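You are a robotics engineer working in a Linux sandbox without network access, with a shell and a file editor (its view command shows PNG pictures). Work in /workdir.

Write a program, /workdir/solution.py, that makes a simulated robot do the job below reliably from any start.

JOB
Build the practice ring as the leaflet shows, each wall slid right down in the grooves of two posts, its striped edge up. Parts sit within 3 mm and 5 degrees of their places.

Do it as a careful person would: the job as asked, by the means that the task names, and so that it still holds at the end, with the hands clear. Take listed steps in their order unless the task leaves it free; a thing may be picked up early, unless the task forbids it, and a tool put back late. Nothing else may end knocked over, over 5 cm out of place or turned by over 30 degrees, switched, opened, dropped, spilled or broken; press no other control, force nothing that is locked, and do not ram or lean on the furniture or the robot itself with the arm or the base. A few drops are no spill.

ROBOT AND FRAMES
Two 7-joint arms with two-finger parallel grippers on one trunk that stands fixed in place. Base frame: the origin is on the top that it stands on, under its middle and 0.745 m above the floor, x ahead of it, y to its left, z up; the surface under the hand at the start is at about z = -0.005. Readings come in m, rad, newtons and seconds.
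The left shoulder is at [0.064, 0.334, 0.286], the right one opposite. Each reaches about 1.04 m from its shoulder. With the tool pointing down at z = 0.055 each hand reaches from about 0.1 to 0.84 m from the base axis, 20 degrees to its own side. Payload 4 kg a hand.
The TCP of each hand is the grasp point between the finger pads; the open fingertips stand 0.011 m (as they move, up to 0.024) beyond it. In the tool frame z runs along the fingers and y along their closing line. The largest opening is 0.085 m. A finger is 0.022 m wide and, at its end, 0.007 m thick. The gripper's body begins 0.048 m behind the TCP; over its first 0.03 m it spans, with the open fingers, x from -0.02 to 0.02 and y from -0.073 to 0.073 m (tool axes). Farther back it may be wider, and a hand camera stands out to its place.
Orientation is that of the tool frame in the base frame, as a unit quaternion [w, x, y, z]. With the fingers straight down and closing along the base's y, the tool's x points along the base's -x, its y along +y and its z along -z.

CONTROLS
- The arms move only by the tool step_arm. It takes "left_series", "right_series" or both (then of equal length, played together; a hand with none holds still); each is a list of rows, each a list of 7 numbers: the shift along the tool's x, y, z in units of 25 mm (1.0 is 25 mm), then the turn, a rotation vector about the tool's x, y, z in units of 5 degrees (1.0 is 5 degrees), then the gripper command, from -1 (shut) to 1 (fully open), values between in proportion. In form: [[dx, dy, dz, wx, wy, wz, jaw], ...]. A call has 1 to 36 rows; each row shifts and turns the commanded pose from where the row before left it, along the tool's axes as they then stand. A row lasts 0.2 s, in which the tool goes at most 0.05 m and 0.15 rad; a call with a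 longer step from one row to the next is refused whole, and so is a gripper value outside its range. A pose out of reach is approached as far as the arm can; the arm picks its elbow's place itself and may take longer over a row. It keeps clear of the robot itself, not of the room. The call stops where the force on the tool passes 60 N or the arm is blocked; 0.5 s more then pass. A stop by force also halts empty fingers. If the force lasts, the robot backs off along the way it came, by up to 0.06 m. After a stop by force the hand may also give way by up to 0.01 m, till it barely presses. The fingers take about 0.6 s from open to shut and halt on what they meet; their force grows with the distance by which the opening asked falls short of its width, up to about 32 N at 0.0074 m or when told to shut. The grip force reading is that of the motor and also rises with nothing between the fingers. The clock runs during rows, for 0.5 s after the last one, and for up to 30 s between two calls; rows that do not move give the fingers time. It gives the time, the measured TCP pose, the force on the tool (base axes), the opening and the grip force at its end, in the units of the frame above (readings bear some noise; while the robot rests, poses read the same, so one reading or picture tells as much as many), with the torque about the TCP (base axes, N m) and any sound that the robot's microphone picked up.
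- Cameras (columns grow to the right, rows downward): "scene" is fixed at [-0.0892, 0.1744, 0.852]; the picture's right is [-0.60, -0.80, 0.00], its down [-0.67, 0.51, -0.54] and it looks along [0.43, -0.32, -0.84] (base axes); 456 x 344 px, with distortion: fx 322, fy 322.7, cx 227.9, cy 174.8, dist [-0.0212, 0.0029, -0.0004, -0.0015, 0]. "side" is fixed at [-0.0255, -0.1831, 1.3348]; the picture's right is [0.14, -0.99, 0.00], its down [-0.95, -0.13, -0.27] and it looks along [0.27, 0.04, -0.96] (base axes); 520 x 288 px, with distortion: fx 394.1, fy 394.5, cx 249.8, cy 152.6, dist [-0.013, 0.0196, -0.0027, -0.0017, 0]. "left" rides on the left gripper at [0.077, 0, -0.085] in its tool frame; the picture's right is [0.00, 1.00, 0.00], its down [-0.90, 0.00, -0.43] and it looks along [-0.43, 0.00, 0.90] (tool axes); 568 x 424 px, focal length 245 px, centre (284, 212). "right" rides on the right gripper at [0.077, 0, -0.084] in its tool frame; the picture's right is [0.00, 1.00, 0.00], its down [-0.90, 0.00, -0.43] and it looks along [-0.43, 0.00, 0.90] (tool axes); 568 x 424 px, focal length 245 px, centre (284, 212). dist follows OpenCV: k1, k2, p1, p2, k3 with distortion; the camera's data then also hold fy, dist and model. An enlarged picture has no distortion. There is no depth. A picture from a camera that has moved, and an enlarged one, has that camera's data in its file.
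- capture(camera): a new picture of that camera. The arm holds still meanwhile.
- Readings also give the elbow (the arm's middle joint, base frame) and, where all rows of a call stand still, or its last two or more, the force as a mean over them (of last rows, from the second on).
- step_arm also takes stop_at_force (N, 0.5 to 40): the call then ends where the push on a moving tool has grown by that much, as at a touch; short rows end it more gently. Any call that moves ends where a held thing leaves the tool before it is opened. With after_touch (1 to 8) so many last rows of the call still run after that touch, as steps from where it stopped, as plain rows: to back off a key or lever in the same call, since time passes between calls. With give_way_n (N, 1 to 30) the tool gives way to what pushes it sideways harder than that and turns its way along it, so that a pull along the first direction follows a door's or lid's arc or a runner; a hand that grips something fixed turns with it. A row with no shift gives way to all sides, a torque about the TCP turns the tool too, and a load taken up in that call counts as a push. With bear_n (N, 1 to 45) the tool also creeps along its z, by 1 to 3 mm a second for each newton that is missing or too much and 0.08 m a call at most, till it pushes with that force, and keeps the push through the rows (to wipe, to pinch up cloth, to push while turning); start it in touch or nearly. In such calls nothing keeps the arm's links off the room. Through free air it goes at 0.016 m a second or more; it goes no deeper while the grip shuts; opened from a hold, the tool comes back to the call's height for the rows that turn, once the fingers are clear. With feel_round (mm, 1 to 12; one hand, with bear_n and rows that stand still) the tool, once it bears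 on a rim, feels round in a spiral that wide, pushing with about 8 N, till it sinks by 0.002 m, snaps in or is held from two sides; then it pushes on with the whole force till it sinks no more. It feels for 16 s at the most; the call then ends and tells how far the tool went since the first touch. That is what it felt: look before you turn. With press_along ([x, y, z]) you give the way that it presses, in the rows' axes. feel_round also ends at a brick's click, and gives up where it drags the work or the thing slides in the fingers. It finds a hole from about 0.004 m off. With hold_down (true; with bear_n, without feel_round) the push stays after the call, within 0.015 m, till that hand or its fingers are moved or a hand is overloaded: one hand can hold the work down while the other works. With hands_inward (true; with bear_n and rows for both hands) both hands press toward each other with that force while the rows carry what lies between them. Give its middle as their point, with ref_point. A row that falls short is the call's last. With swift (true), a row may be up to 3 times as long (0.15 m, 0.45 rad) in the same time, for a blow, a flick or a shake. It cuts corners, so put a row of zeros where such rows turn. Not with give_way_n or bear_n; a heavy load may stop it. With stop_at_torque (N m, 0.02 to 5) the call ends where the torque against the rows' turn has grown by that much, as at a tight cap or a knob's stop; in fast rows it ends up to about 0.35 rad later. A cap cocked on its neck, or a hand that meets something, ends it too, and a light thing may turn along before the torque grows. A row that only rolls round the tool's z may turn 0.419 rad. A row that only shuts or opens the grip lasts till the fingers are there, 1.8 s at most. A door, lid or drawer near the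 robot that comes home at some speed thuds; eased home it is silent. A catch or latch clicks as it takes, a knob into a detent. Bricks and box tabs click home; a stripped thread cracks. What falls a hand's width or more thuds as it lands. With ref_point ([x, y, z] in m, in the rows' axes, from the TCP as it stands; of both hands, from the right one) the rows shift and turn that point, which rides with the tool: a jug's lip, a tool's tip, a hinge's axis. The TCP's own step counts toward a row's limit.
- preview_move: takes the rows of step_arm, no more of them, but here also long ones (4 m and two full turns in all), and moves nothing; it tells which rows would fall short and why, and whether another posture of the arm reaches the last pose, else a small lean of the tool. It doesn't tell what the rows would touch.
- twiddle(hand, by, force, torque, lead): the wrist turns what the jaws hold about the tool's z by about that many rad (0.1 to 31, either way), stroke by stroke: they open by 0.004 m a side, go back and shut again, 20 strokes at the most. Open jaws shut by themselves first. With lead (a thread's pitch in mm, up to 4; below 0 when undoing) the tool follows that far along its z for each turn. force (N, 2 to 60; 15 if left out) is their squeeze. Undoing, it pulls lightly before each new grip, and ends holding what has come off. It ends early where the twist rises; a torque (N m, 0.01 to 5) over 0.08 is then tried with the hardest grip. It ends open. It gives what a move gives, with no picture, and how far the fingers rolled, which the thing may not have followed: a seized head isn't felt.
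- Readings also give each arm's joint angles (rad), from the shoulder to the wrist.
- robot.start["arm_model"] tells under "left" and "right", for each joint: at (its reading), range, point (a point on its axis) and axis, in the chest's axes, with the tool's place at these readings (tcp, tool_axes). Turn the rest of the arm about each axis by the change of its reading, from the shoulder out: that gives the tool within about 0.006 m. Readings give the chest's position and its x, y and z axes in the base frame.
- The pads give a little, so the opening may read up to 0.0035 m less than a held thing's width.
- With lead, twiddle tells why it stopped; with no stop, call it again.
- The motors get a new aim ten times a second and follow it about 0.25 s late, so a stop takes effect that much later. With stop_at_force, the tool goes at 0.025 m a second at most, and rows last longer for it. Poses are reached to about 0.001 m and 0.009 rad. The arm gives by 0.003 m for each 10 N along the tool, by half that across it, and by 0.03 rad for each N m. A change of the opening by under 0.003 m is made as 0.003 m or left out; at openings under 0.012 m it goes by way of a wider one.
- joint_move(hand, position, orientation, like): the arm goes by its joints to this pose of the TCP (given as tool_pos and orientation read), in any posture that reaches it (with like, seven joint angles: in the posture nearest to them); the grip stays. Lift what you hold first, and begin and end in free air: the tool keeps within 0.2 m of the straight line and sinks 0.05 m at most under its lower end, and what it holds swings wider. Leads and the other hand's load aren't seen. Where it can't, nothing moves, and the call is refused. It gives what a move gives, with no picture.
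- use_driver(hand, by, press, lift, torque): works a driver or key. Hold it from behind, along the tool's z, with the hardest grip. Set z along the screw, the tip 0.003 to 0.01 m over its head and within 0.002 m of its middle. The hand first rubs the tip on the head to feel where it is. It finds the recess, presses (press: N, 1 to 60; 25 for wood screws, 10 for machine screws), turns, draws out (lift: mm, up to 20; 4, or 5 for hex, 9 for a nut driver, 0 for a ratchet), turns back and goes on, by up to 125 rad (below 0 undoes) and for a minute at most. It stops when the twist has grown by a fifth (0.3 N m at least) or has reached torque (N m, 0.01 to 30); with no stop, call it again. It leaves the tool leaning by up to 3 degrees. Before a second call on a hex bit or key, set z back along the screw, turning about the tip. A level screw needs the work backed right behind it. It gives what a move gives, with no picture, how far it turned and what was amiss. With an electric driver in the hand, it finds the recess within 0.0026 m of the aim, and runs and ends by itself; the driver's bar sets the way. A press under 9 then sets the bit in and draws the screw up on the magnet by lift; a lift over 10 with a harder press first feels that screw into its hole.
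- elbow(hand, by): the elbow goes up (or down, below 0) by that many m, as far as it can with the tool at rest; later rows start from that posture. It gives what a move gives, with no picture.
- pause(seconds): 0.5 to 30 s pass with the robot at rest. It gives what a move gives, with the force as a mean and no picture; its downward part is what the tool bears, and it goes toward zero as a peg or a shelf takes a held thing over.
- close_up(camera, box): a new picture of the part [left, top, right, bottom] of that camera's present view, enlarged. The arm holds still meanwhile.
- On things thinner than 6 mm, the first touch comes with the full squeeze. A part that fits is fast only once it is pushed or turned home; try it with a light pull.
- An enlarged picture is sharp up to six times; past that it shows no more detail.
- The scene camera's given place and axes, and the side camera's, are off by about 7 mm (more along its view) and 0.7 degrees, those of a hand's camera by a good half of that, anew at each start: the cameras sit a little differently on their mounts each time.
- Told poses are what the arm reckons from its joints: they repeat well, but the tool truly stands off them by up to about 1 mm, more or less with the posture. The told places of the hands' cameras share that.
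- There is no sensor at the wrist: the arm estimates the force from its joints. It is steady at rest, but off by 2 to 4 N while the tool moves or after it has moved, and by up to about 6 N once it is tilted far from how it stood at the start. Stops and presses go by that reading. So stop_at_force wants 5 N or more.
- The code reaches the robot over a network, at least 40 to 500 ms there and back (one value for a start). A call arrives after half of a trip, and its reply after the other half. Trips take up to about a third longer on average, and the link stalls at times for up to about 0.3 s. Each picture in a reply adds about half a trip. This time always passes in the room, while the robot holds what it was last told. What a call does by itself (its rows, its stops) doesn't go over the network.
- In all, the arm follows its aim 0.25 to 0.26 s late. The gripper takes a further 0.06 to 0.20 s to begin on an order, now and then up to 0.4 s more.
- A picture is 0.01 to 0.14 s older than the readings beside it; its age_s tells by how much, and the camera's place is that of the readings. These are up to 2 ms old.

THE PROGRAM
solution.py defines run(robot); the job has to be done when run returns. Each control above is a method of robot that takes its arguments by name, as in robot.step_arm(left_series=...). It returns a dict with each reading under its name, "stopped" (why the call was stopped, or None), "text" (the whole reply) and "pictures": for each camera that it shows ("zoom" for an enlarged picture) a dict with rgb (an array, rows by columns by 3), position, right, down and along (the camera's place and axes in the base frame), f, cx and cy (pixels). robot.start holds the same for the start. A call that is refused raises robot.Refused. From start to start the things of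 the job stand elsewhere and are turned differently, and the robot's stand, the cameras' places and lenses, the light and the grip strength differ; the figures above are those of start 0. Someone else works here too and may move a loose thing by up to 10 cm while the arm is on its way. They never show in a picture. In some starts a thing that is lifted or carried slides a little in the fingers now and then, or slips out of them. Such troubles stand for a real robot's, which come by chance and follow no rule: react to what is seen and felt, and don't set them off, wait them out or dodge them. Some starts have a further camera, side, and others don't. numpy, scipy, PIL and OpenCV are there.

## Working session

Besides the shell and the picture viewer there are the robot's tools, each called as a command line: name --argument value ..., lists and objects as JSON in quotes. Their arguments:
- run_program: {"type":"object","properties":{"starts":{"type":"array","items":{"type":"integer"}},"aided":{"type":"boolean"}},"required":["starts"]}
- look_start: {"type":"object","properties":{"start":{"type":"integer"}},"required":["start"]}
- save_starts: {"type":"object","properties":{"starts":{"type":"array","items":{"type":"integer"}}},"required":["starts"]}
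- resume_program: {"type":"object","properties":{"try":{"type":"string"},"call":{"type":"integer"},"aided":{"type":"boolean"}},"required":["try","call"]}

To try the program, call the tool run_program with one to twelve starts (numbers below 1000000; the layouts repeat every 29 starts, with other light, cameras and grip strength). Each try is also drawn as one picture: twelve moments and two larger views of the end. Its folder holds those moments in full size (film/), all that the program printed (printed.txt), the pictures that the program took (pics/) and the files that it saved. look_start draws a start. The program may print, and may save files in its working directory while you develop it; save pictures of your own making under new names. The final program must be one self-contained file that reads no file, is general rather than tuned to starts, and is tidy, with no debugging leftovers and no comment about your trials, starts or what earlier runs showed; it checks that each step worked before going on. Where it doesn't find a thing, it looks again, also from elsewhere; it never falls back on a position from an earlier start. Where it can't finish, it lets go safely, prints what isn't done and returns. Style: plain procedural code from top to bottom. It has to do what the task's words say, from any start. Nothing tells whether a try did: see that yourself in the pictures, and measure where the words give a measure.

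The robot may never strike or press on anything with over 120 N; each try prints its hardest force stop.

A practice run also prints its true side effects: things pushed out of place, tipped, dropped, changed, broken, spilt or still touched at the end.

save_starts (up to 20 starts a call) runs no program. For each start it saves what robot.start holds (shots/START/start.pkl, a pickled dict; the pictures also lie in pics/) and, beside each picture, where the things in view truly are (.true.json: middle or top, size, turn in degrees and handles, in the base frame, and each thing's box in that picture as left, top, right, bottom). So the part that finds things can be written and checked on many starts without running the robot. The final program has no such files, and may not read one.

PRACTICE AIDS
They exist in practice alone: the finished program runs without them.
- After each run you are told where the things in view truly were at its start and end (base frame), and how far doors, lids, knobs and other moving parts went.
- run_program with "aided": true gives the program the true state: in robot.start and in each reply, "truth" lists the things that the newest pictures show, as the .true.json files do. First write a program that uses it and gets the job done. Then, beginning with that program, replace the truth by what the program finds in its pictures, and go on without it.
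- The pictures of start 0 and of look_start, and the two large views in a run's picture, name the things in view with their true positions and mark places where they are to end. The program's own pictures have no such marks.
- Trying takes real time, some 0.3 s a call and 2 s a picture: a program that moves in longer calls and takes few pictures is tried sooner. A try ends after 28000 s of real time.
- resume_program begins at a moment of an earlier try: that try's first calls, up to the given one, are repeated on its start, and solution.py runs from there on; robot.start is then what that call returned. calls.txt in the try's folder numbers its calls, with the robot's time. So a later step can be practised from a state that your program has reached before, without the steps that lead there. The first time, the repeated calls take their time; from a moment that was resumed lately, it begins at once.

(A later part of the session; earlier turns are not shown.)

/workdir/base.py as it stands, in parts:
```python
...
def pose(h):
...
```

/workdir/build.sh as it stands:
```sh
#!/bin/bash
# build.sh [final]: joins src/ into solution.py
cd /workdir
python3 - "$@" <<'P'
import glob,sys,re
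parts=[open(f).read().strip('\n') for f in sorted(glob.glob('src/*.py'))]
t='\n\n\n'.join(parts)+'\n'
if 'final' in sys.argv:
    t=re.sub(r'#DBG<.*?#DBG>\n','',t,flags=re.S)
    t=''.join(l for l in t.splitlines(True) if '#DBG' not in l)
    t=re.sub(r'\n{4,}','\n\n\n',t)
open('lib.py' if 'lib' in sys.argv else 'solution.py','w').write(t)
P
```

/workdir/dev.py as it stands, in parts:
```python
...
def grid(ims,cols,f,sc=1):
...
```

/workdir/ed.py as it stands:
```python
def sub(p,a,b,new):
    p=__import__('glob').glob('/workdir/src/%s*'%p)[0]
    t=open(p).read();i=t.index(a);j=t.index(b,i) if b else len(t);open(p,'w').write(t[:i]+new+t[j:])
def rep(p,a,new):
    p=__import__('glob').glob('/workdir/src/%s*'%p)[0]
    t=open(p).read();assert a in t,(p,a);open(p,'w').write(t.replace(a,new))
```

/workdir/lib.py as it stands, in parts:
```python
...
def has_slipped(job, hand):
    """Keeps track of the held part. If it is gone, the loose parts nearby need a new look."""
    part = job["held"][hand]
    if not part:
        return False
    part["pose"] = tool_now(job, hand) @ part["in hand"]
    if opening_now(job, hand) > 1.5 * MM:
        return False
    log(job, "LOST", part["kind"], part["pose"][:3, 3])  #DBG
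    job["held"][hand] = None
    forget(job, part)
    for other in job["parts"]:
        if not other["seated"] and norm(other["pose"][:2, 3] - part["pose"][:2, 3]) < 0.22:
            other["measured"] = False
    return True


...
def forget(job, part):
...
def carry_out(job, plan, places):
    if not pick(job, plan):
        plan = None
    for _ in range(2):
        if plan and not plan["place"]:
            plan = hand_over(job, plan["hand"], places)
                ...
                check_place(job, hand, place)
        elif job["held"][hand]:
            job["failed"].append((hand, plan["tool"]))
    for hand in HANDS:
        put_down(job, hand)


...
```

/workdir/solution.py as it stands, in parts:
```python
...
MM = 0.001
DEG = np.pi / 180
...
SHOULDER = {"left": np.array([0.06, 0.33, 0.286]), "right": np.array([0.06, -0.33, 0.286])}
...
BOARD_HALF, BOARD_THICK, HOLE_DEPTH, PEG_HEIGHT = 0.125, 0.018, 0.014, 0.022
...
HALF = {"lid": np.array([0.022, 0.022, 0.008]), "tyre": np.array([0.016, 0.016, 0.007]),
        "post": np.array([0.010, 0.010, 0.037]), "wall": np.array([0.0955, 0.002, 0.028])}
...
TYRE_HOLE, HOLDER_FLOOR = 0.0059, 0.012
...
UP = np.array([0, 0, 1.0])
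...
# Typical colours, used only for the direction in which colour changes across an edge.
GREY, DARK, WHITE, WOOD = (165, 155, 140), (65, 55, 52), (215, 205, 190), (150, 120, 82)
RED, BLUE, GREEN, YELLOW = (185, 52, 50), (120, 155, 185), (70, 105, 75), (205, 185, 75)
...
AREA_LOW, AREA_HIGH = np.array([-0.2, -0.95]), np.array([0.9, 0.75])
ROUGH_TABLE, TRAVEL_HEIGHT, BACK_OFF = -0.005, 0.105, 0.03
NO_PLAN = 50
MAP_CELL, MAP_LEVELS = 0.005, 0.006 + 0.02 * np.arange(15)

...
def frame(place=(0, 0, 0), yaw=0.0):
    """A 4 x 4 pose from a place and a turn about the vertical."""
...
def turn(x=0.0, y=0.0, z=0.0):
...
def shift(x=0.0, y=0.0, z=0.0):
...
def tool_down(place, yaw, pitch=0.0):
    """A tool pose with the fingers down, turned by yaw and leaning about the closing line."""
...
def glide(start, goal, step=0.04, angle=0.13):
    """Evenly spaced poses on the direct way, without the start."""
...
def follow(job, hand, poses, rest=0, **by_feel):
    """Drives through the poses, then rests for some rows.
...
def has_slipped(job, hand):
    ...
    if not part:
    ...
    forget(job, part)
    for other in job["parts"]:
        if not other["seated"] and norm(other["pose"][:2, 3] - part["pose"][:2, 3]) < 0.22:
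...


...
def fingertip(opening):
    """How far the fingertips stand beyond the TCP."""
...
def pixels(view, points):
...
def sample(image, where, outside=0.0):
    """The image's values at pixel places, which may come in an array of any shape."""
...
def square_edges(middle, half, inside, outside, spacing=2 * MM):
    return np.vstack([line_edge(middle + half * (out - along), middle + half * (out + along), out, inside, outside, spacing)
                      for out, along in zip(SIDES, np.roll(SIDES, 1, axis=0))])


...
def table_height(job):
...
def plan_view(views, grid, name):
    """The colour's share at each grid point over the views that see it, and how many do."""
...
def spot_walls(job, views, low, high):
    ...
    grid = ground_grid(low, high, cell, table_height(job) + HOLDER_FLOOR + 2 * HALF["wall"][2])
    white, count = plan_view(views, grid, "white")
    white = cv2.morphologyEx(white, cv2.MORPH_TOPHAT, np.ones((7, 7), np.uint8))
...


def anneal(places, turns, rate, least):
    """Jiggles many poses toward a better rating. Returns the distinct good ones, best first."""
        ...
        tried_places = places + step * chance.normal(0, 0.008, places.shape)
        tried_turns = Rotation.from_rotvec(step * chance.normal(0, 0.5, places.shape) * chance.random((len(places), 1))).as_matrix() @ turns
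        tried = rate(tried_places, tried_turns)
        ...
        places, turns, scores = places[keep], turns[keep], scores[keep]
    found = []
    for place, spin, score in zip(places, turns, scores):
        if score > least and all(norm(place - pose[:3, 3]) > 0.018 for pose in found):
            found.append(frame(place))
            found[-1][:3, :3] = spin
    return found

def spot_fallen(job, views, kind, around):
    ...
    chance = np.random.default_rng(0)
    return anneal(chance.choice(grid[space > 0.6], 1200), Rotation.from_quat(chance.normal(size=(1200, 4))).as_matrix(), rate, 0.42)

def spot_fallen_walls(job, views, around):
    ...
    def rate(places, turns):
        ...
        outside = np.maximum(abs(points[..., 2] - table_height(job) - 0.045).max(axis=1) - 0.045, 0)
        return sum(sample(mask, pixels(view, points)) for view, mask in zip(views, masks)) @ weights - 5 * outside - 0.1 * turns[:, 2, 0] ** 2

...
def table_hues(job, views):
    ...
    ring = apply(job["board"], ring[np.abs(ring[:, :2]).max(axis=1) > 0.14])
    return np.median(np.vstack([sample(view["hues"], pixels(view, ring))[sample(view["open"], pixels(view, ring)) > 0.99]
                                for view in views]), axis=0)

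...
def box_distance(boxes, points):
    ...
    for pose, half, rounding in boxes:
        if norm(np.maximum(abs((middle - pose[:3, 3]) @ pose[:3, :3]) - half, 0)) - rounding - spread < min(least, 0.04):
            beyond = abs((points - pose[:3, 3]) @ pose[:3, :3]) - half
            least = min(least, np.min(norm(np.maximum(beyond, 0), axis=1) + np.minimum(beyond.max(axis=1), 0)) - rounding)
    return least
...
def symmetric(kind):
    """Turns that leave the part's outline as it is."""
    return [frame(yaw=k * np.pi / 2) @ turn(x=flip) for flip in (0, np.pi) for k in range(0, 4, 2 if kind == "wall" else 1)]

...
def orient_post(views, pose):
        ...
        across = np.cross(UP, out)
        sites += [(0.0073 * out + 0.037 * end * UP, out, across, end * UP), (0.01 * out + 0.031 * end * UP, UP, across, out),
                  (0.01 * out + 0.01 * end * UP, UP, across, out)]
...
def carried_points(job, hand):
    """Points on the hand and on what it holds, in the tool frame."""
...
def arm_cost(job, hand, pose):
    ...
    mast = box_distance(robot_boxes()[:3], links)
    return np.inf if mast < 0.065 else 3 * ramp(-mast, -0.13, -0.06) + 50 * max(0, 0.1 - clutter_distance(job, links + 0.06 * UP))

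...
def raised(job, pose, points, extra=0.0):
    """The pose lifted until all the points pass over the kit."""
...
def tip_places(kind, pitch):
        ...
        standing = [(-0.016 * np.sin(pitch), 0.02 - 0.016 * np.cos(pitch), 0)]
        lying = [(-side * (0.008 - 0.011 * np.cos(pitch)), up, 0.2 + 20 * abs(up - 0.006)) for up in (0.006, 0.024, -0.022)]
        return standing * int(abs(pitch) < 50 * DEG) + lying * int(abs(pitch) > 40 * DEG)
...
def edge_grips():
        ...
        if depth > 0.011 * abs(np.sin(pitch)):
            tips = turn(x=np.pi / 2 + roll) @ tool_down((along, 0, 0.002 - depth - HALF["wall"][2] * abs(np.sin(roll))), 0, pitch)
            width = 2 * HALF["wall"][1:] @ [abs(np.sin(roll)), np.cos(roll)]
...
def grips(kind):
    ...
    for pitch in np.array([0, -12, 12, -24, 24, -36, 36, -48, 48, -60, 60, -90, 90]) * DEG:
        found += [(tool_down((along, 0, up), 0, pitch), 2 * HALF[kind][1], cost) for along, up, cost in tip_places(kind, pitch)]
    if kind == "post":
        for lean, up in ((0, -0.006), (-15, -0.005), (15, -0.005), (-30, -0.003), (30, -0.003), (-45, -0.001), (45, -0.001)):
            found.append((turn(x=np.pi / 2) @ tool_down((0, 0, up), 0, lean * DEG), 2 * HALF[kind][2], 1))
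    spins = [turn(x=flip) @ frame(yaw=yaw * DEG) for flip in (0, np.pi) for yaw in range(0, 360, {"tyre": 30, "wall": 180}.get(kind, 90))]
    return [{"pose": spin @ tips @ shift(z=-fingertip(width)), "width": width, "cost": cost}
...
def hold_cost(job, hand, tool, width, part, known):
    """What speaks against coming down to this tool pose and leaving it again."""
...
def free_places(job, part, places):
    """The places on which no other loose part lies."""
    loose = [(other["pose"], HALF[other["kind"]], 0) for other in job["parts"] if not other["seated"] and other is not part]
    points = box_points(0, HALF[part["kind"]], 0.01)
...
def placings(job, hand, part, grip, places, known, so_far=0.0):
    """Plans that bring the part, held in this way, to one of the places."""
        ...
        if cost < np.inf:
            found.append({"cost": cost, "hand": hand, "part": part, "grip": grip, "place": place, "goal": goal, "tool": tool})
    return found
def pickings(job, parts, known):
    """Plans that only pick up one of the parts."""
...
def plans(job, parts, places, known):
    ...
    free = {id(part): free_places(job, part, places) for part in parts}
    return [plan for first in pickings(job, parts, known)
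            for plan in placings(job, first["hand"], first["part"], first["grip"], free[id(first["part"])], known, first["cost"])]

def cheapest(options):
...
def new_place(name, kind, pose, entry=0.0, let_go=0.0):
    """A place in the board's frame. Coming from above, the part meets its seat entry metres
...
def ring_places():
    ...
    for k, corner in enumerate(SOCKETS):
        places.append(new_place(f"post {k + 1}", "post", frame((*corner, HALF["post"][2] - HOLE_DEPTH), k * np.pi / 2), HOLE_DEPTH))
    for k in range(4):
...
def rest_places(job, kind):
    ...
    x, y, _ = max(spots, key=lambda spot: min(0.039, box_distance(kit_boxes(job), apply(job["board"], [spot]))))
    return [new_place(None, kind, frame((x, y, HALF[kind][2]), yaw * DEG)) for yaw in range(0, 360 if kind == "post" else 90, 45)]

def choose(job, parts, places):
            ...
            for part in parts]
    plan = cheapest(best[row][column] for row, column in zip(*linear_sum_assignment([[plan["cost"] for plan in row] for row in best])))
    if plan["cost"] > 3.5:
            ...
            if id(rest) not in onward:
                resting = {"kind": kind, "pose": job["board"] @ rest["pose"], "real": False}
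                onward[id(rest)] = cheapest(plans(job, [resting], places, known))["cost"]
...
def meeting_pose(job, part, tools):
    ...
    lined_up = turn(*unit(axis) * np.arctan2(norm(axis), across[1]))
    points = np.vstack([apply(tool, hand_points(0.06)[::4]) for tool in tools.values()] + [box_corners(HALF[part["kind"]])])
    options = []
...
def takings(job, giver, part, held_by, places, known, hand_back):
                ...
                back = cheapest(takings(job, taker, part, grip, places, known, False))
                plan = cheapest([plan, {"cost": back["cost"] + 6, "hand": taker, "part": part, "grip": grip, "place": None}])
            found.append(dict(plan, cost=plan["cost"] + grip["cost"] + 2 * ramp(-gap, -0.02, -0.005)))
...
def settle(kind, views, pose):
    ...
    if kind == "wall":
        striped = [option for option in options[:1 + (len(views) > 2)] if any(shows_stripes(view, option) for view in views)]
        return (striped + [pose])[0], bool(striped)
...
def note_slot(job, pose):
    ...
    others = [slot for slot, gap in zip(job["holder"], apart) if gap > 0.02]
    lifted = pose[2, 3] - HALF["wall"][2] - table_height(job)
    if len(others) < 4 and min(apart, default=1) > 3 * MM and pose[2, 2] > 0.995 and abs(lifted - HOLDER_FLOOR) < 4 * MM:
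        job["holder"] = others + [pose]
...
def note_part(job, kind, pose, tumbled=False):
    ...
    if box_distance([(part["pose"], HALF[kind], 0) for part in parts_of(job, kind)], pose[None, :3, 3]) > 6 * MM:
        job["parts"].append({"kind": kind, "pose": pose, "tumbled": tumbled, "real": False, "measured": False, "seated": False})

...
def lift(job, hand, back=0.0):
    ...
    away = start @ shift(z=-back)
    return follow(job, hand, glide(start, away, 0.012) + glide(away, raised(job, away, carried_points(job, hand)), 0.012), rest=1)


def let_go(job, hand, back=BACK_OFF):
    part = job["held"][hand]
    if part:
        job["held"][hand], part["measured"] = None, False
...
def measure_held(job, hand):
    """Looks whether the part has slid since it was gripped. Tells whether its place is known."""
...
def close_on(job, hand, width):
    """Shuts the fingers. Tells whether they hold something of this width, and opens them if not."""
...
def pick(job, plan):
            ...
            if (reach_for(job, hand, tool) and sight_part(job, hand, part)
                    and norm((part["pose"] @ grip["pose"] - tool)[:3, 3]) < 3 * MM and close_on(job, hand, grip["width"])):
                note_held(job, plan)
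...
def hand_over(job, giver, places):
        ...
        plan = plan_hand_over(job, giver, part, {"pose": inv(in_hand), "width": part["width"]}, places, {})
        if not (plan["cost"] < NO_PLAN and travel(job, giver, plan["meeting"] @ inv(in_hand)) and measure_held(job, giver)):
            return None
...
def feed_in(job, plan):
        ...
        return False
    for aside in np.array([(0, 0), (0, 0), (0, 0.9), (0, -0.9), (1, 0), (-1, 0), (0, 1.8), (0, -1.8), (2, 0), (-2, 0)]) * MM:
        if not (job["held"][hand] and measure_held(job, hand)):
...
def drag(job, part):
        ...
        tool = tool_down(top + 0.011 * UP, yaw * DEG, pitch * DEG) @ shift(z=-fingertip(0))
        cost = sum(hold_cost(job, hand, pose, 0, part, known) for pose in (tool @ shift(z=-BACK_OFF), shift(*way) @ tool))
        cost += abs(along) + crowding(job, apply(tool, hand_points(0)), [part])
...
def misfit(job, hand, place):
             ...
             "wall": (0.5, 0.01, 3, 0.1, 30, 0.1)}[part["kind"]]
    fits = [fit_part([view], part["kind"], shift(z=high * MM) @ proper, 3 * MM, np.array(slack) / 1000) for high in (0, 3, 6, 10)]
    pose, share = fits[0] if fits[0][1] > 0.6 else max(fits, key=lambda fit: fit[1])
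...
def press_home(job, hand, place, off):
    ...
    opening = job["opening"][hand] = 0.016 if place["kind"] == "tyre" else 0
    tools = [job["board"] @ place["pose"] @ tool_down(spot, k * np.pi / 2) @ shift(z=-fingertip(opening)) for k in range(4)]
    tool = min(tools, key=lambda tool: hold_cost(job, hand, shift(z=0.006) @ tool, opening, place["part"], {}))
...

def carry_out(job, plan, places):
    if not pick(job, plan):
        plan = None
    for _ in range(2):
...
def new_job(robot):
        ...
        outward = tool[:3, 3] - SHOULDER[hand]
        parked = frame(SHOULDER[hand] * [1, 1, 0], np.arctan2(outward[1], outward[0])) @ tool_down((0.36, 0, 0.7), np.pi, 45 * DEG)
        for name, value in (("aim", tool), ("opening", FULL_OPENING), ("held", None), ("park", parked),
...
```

```bash
cd /workdir && cp solution.py /tmp/before.py && python3 - <<'E'
from ed import *
def br(f,a,b,ind):
    "break the line between a and b"
    rep(f,a+' '+b,a+'\n'+' '*ind+b)
rep('00','GREY, DARK, WHITE, WOOD = (165, 155, 140), (65, 55, 52), (215, 205, 190), (150, 120, 82)','GREY, DARK, WOOD = (165, 155, 140), (65, 55, 52), (150, 120, 82)')
rep('50','white, count = plan_view(views, grid, "white")','white, _ = plan_view(views, grid, "white")')
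br('30','middle + half * (out + along),','out, inside, outside, spacing)',32)
rep('50','''        tried_turns = Rotation.from_rotvec(step * chance.normal(0, 0.5, places.shape) * chance.random((len(places), 1))).as_matrix() @ turns''',
'''        twists = step * chance.normal(0, 0.5, places.shape) * chance.random((len(places), 1))
        tried_turns = Rotation.from_rotvec(twists).as_matrix() @ turns''')
rep('50','''    return anneal(chance.choice(grid[space > 0.6], 1200), Rotation''','''    places = chance.choice(grid[space > 0.6], 1200)
    return anneal(places, Rotation''')
rep('50','''        return sum(sample(mask, pixels(view, points)) for view, mask in zip(views, masks)) @ weights - 5''',
'''        striped = sum(sample(mask, pixels(view, points)) for view, mask in zip(views, masks))
        return striped @ weights - 5''')
rep('50','''    return np.median(np.vstack([sample(view["hues"], pixels(view, ring))[sample(view["open"], pixels(view, ring)) > 0.99]
                                for view in views]), axis=0)''','''    values = [sample(view["hues"], pixels(view, ring))[sample(view["open"], pixels(view, ring)) > 0.99]
              for view in views]
    return np.median(np.vstack(values), axis=0)''')
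rep('50','''        if norm(np.maximum(abs((middle - pose[:3, 3]) @ pose[:3, :3]) - half, 0)) - rounding - spread < min(least, 0.04):''',
'''        from_middle = norm(np.maximum(abs((middle - pose[:3, 3]) @ pose[:3, :3]) - half, 0))
        if from_middle - rounding - spread < min(least, 0.04):''')
rep('50','''            least = min(least, np.min(norm(np.maximum(beyond, 0), axis=1) + np.minimum(beyond.max(axis=1), 0)) - rounding)''',
'''            each = norm(np.maximum(beyond, 0), axis=1) + np.minimum(beyond.max(axis=1), 0)
            least = min(least, each.min() - rounding)''')
br('55','@ turn(x=flip)','for flip in (0, np.pi) for k in',12)
br('55','out, across, end * UP),','(0.01 * out + 0.031',18)
rep('60','''    return np.inf if mast < 0.065 else 3 * ramp''','''    if mast < 0.065:
        return np.inf
    return 3 * ramp''')
br('60','20 * abs(up - 0.006))','for up in (0.006',17)
rep('60','''            tips = turn(x=np.pi / 2 + roll) @ tool_down((along, 0, 0.002 - depth - HALF["wall"][2] * abs(np.sin(roll))), 0, pitch)''',
'''            up = 0.002 - depth - HALF["wall"][2] * abs(np.sin(roll))
            tips = turn(x=np.pi / 2 + roll) @ tool_down((along, 0, up), 0, pitch)''')
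br('60','2 * HALF[kind][1], cost)','for along, up, cost in tip_places',18)
br('60','(-30, -0.003), (30, -0.003),','(-45, -0.001)',25)
rep('60','''    spins = [turn(x=flip) @ frame(yaw=yaw * DEG) for flip in (0, np.pi) for yaw in range(0, 360, {"tyre": 30, "wall": 180}.get(kind, 90))]''',
'''    yaws = range(0, 360, {"tyre": 30, "wall": 180}.get(kind, 90))
    spins = [turn(x=flip) @ frame(yaw=yaw * DEG) for flip in (0, np.pi) for yaw in yaws]''')
br('60','for other in job["parts"]','if not other["seated"] and other is not part]',13)
br('60','"part": part, "grip": grip,','"place": place, "goal": goal',26)
rep('60','''    return [plan for first in pickings(job, parts, known)
            for plan in placings(job, first["hand"], first["part"], first["grip"], free[id(first["part"])], known, first["cost"])]''',
'''    found = []
    for first in pickings(job, parts, known):
        part = first["part"]
        found += placings(job, first["hand"], part, first["grip"], free[id(part)], known, first["cost"])
    return found''')
rep('60','''        places.append(new_place(f"post {k + 1}", "post", frame((*corner, HALF["post"][2] - HOLE_DEPTH), k * np.pi / 2), HOLE_DEPTH))''',
'''        pose = frame((*corner, HALF["post"][2] - HOLE_DEPTH), k * np.pi / 2)
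        places.append(new_place(f"post {k + 1}", "post", pose, HOLE_DEPTH))''')
br('60','HALF[kind][2]), yaw * DEG))','for yaw in range(0, 360 if kind',12)
rep('60','''    plan = cheapest(best[row][column] for row, column in zip(*linear_sum_assignment([[plan["cost"] for plan in row] for row in best])))''',
'''    rows, columns = linear_sum_assignment([[plan["cost"] for plan in row] for row in best])
    plan = cheapest(best[row][column] for row, column in zip(rows, columns))''')
br('60','for tool in tools.values()]','+ [box_corners',23)
rep('60','''                plan = cheapest([plan, {"cost": back["cost"] + 6, "hand": taker, "part": part, "grip": grip, "place": None}])''',
'''                passing = {"cost": back["cost"] + 6, "hand": taker, "part": part, "grip": grip, "place": None}
                plan = cheapest([plan, passing])''')
br('70','options[:1 + (len(views) > 2)]','if any(shows_stripes',19)
rep('70','''    lifted = pose[2, 3] - HALF["wall"][2] - table_height(job)
    if len(others) < 4 and min(apart, default=1) > 3 * MM and pose[2, 2] > 0.995 and abs(lifted - HOLDER_FLOOR) < 4 * MM:''',
'''    in_holder = pose[2, 2] > 0.995 and abs(pose[2, 3] - HALF["wall"][2] - HOLDER_FLOOR - table_height(job)) < 4 * MM
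    if in_holder and len(others) < 4 and min(apart, default=1) > 3 * MM:''')
br('70','"pose": pose, "tumbled": tumbled,','"real": False',29)
rep('80','''    return follow(job, hand, glide(start, away, 0.012) + glide(away, raised(job, away, carried_points(job, hand)), 0.012), rest=1)''',
'''    above = raised(job, away, carried_points(job, hand))
    return follow(job, hand, glide(start, away, 0.012) + glide(away, above, 0.012), rest=1)''')
br('80','tool)[:3, 3]) < 3 * MM','and close_on(job, hand',20)
br('80','plan["meeting"] @ inv(in_hand))','and measure_held(job, giver)',16)
rep('80','''    for aside in np.array([(0, 0), (0, 0), (0, 0.9), (0, -0.9), (1, 0), (-1, 0), (0, 1.8), (0, -1.8), (2, 0), (-2, 0)]) * MM:''','''    for aside in FEEL_AROUND:''')
rep('00','''ROUGH_TABLE, TRAVEL_HEIGHT, BACK_OFF = -0.005, 0.105, 0.03
NO_PLAN = 50
MAP_CELL, MAP_LEVELS = 0.005, 0.006 + 0.02 * np.arange(15)''','''ROUGH_TABLE, MAP_CELL, MAP_LEVELS = -0.005, 0.005, 0.006 + 0.02 * np.arange(15)

# Moving: clearances, the offsets tried where a part doesn't enter, and the cost that rules a plan out.
TRAVEL_HEIGHT, BACK_OFF = 0.105, 0.03
FEEL_AROUND = MM * np.array([(0, 0), (0, 0), (0, 0.9), (0, -0.9), (1, 0), (-1, 0),
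                             (0, 1.8), (0, -1.8), (2, 0), (-2, 0)])
NO_PLAN = 50''')
br('80','hold_cost(job, hand, pose, 0, part, known)','for pose in (tool @',19)
br('80','np.array(slack) / 1000)','for high in',12)
br('80','@ shift(z=-fingertip(opening))','for k in range(4)]',13)
rep('90','''        parked = frame(SHOULDER[hand] * [1, 1, 0], np.arctan2(outward[1], outward[0])) @ tool_down((0.36, 0, 0.7), np.pi, 45 * DEG)''',
'''        foot = frame(SHOULDER[hand] * [1, 1, 0], np.arctan2(outward[1], outward[0]))
        parked = foot @ tool_down((0.36, 0, 0.7), np.pi, 45 * DEG)''')
rep('80','''def carry_out(job, plan, places):
''','''def carry_out(job, plan, places):
    """Makes one move as planned. Whatever goes wrong, it ends with both hands empty."""
''')
rep('80','''def let_go(job, hand, back=BACK_OFF):
''','''def let_go(job, hand, back=BACK_OFF):
    """Opens the fingers a little and takes them off the part."""
''')
E
./build.sh final; python3 -c "import solution"; awk 'length>120' solution.py; sed -n 1,58p src/40_board.py; sed -n 48,62p solution.py; tail -32 solution.py; ./build.sh lib; python3 t24.py; ./build.sh
```

```text
# ---------------------------------------------------------------- the board

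def board_edges():
    """The edges of the board's print."""
    edges = [square_edges(np.array([x * 1.0024, y * 1.0024 - 0.0001, 0]), 0.0134, DARK, GREY) for x, y in SOCKETS]
    edges += [square_edges(np.array([0, -0.0278, 0]), 0.02755, DARK, GREY),
              square_edges(np.array([0, -0.0278, 0]), 0.02392, RED, DARK),
              square_edges(np.array([-0.0613, -0.04915, 0]), 0.01876, BLUE, GREY),
              square_edges(np.zeros(3), BOARD_HALF - 0.05 * MM, GREY, WOOD, 8 * MM)]
    for x, y in np.sign(SOCKETS[1:]):
        corner = np.array([x, y, 0]) * 0.08897
        angles = np.arctan2(-y, -x) + np.linspace(-39, 39, 18) * DEG
        edges += [arc_edge(corner, 0.03318, angles, YELLOW, RED), arc_edge(corner, 0.03748, angles, RED, GREY),
                  line_edge(corner, corner - [0, 0.033 * y, 0], (x, 0, 0), YELLOW, GREY),
                  line_edge(corner, corner - [0.033 * x, 0, 0], (0, y, 0), YELLOW, GREY)]
    return np.vstack(edges)


def board_colours(points):
    """The colours of the board's print at points of its frame."""
    def square(middle, half):
        return np.abs(points[..., :2] - middle).max(axis=-1) < half

    colours = np.zeros(points.shape[:-1] + (3,), np.float32) + WOOD
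    colours[square((0, 0), BOARD_HALF)] = GREY
    for socket in SOCKETS[1:]:
        distance = norm(points[..., :2] - 0.89 * np.array(socket), axis=-1)
        colours[square((0, 0), 0.089) & (distance < 0.0375)] = RED
        colours[square((0, 0), 0.089) & (distance < 0.033)] = YELLOW
    for socket in SOCKETS:
        colours[square(socket, 0.0134)] = DARK
    colours[square((0, -0.028), 0.0275)] = DARK
    colours[square((0, -0.028), 0.024)] = RED
    colours[square((0, -0.028), 0.021) & (abs(abs(points[..., 0]) - abs(points[..., 1] + 0.028)) < 0.0035)] = GREY
    colours[square((-0.061, -0.049), 0.019)] = BLUE
    return colours


def spot_board(view, height):
    """The best match of the board's print anywhere in the view."""
    cell = 0.005
    grid = ground_grid(AREA_LOW, AREA_HIGH, cell, height)
    where = pixels(view, grid)
    seen = sample(view["open"], where)[..., None]
    weights = np.float32([1, 1, 0.4])
    plan = (sample(view["hues"], where) * seen + hues(GREY) * (1 - seen)) * weights
    plan = cv2.GaussianBlur(plan.astype(np.float32), (0, 0), 1)
    plan -= cv2.GaussianBlur(plan, (0, 0), 8)
    patch = ground_grid((-0.14, -0.14), (0.141, 0.141), cell, 0)
    best = (-1, None)
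    for yaw in np.arange(0, 360, 5) * DEG:
        print_ = cv2.GaussianBlur(hues(board_colours(apply(frame(yaw=-yaw), patch))) * weights, (0, 0), 1)
        print_ -= cv2.GaussianBlur(print_, (0, 0), 8)
        energy = cv2.matchTemplate(plan ** 2, np.ones_like(print_), cv2.TM_CCORR)
        match = cv2.matchTemplate(plan, print_, cv2.TM_CCORR) / (energy + np.sum(print_ ** 2))
        row, column = np.unravel_index(match.argmax(), match.shape)
        if match[row, column] > best[0]:
            best = (match[row, column], frame(grid[row + len(patch) // 2, column + len(patch) // 2], yaw))

# The part of the table that is searched and mapped.
AREA_LOW, AREA_HIGH = np.array([-0.2, -0.95]), np.array([0.9, 0.75])
ROUGH_TABLE, MAP_CELL, MAP_LEVELS = -0.005, 0.005, 0.006 + 0.02 * np.arange(15)

# Moving: clearances, the offsets tried where a part doesn't enter, and the cost that rules a plan out.
TRAVEL_HEIGHT, BACK_OFF = 0.105, 0.03
FEEL_AROUND = MM * np.array([(0, 0), (0, 0), (0, 0.9), (0, -0.9), (1, 0), (-1, 0),
                             (0, 1.8), (0, -1.8), (2, 0), (-2, 0)])
NO_PLAN = 50


# ---------------------------------------------------------------- geometry

def frame(place=(0, 0, 0), yaw=0.0):
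        note_seated(job)
        empty = [place for place in job["places"] if not place["part"]]
        if not empty:
            checks += 1
            if checks > 2 or all(check_ring(job)):
                return
            continue
        places = [place for place in empty if place["kind"] == empty[0]["kind"]]
        loose = [part for part in parts_of(job, empty[0]["kind"]) if not part["seated"]]
        plan = choose(job, [part for part in loose if not stands_upright(part)], places) or choose(job, loose, places)
        if plan:
            carry_out(job, plan, places)
        elif drags < 4:
            drags += 1
            drag(job, min(loose, key=stands_upright))
        else:
            return


def run(robot):
    job = new_job(robot)
    try:
        if prepare(job):
            build(job)
    except robot.Refused as refusal:
        print("The robot refused a call:", refusal)
    for hand in HANDS:
        put_down(job, hand)
    if job["busy"]:
        park(job, job["busy"])
    missing = [place["name"] for place in job["places"] if not place["part"]]
    print("Not in place: " + ", ".join(missing) if missing else "The ring is built.")
[array([ 507.99, -258.96,    0.65,  170.55,   41.04,    1.95])] [0.74]
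[array([ 555.42, -589.21,   14.48, -131.38,   89.87,   37.09])] [0.78]
[array([ 554.34, -587.37,   17.87, -107.45,   94.22,   45.44])] [0.78]
```

```bash
cd /workdir && python3 - <<'E'
from ed import *
rep('20','''    job["held"][hand] = None
    forget(job, part)''','''    print(f"The {part['kind']} slipped out of the fingers and has to be found again.")
    job["held"][hand] = None
    forget(job, part)''')
rep('80','''        elif job["held"][hand]:
            job["failed"]''','''        elif job["held"][hand]:
            print(f"The {place['kind']} didn't go home and has to be gripped anew.")
            job["failed"]''')
E
./build.sh; python3 -c "import solution"
```

```text
(no output)
```

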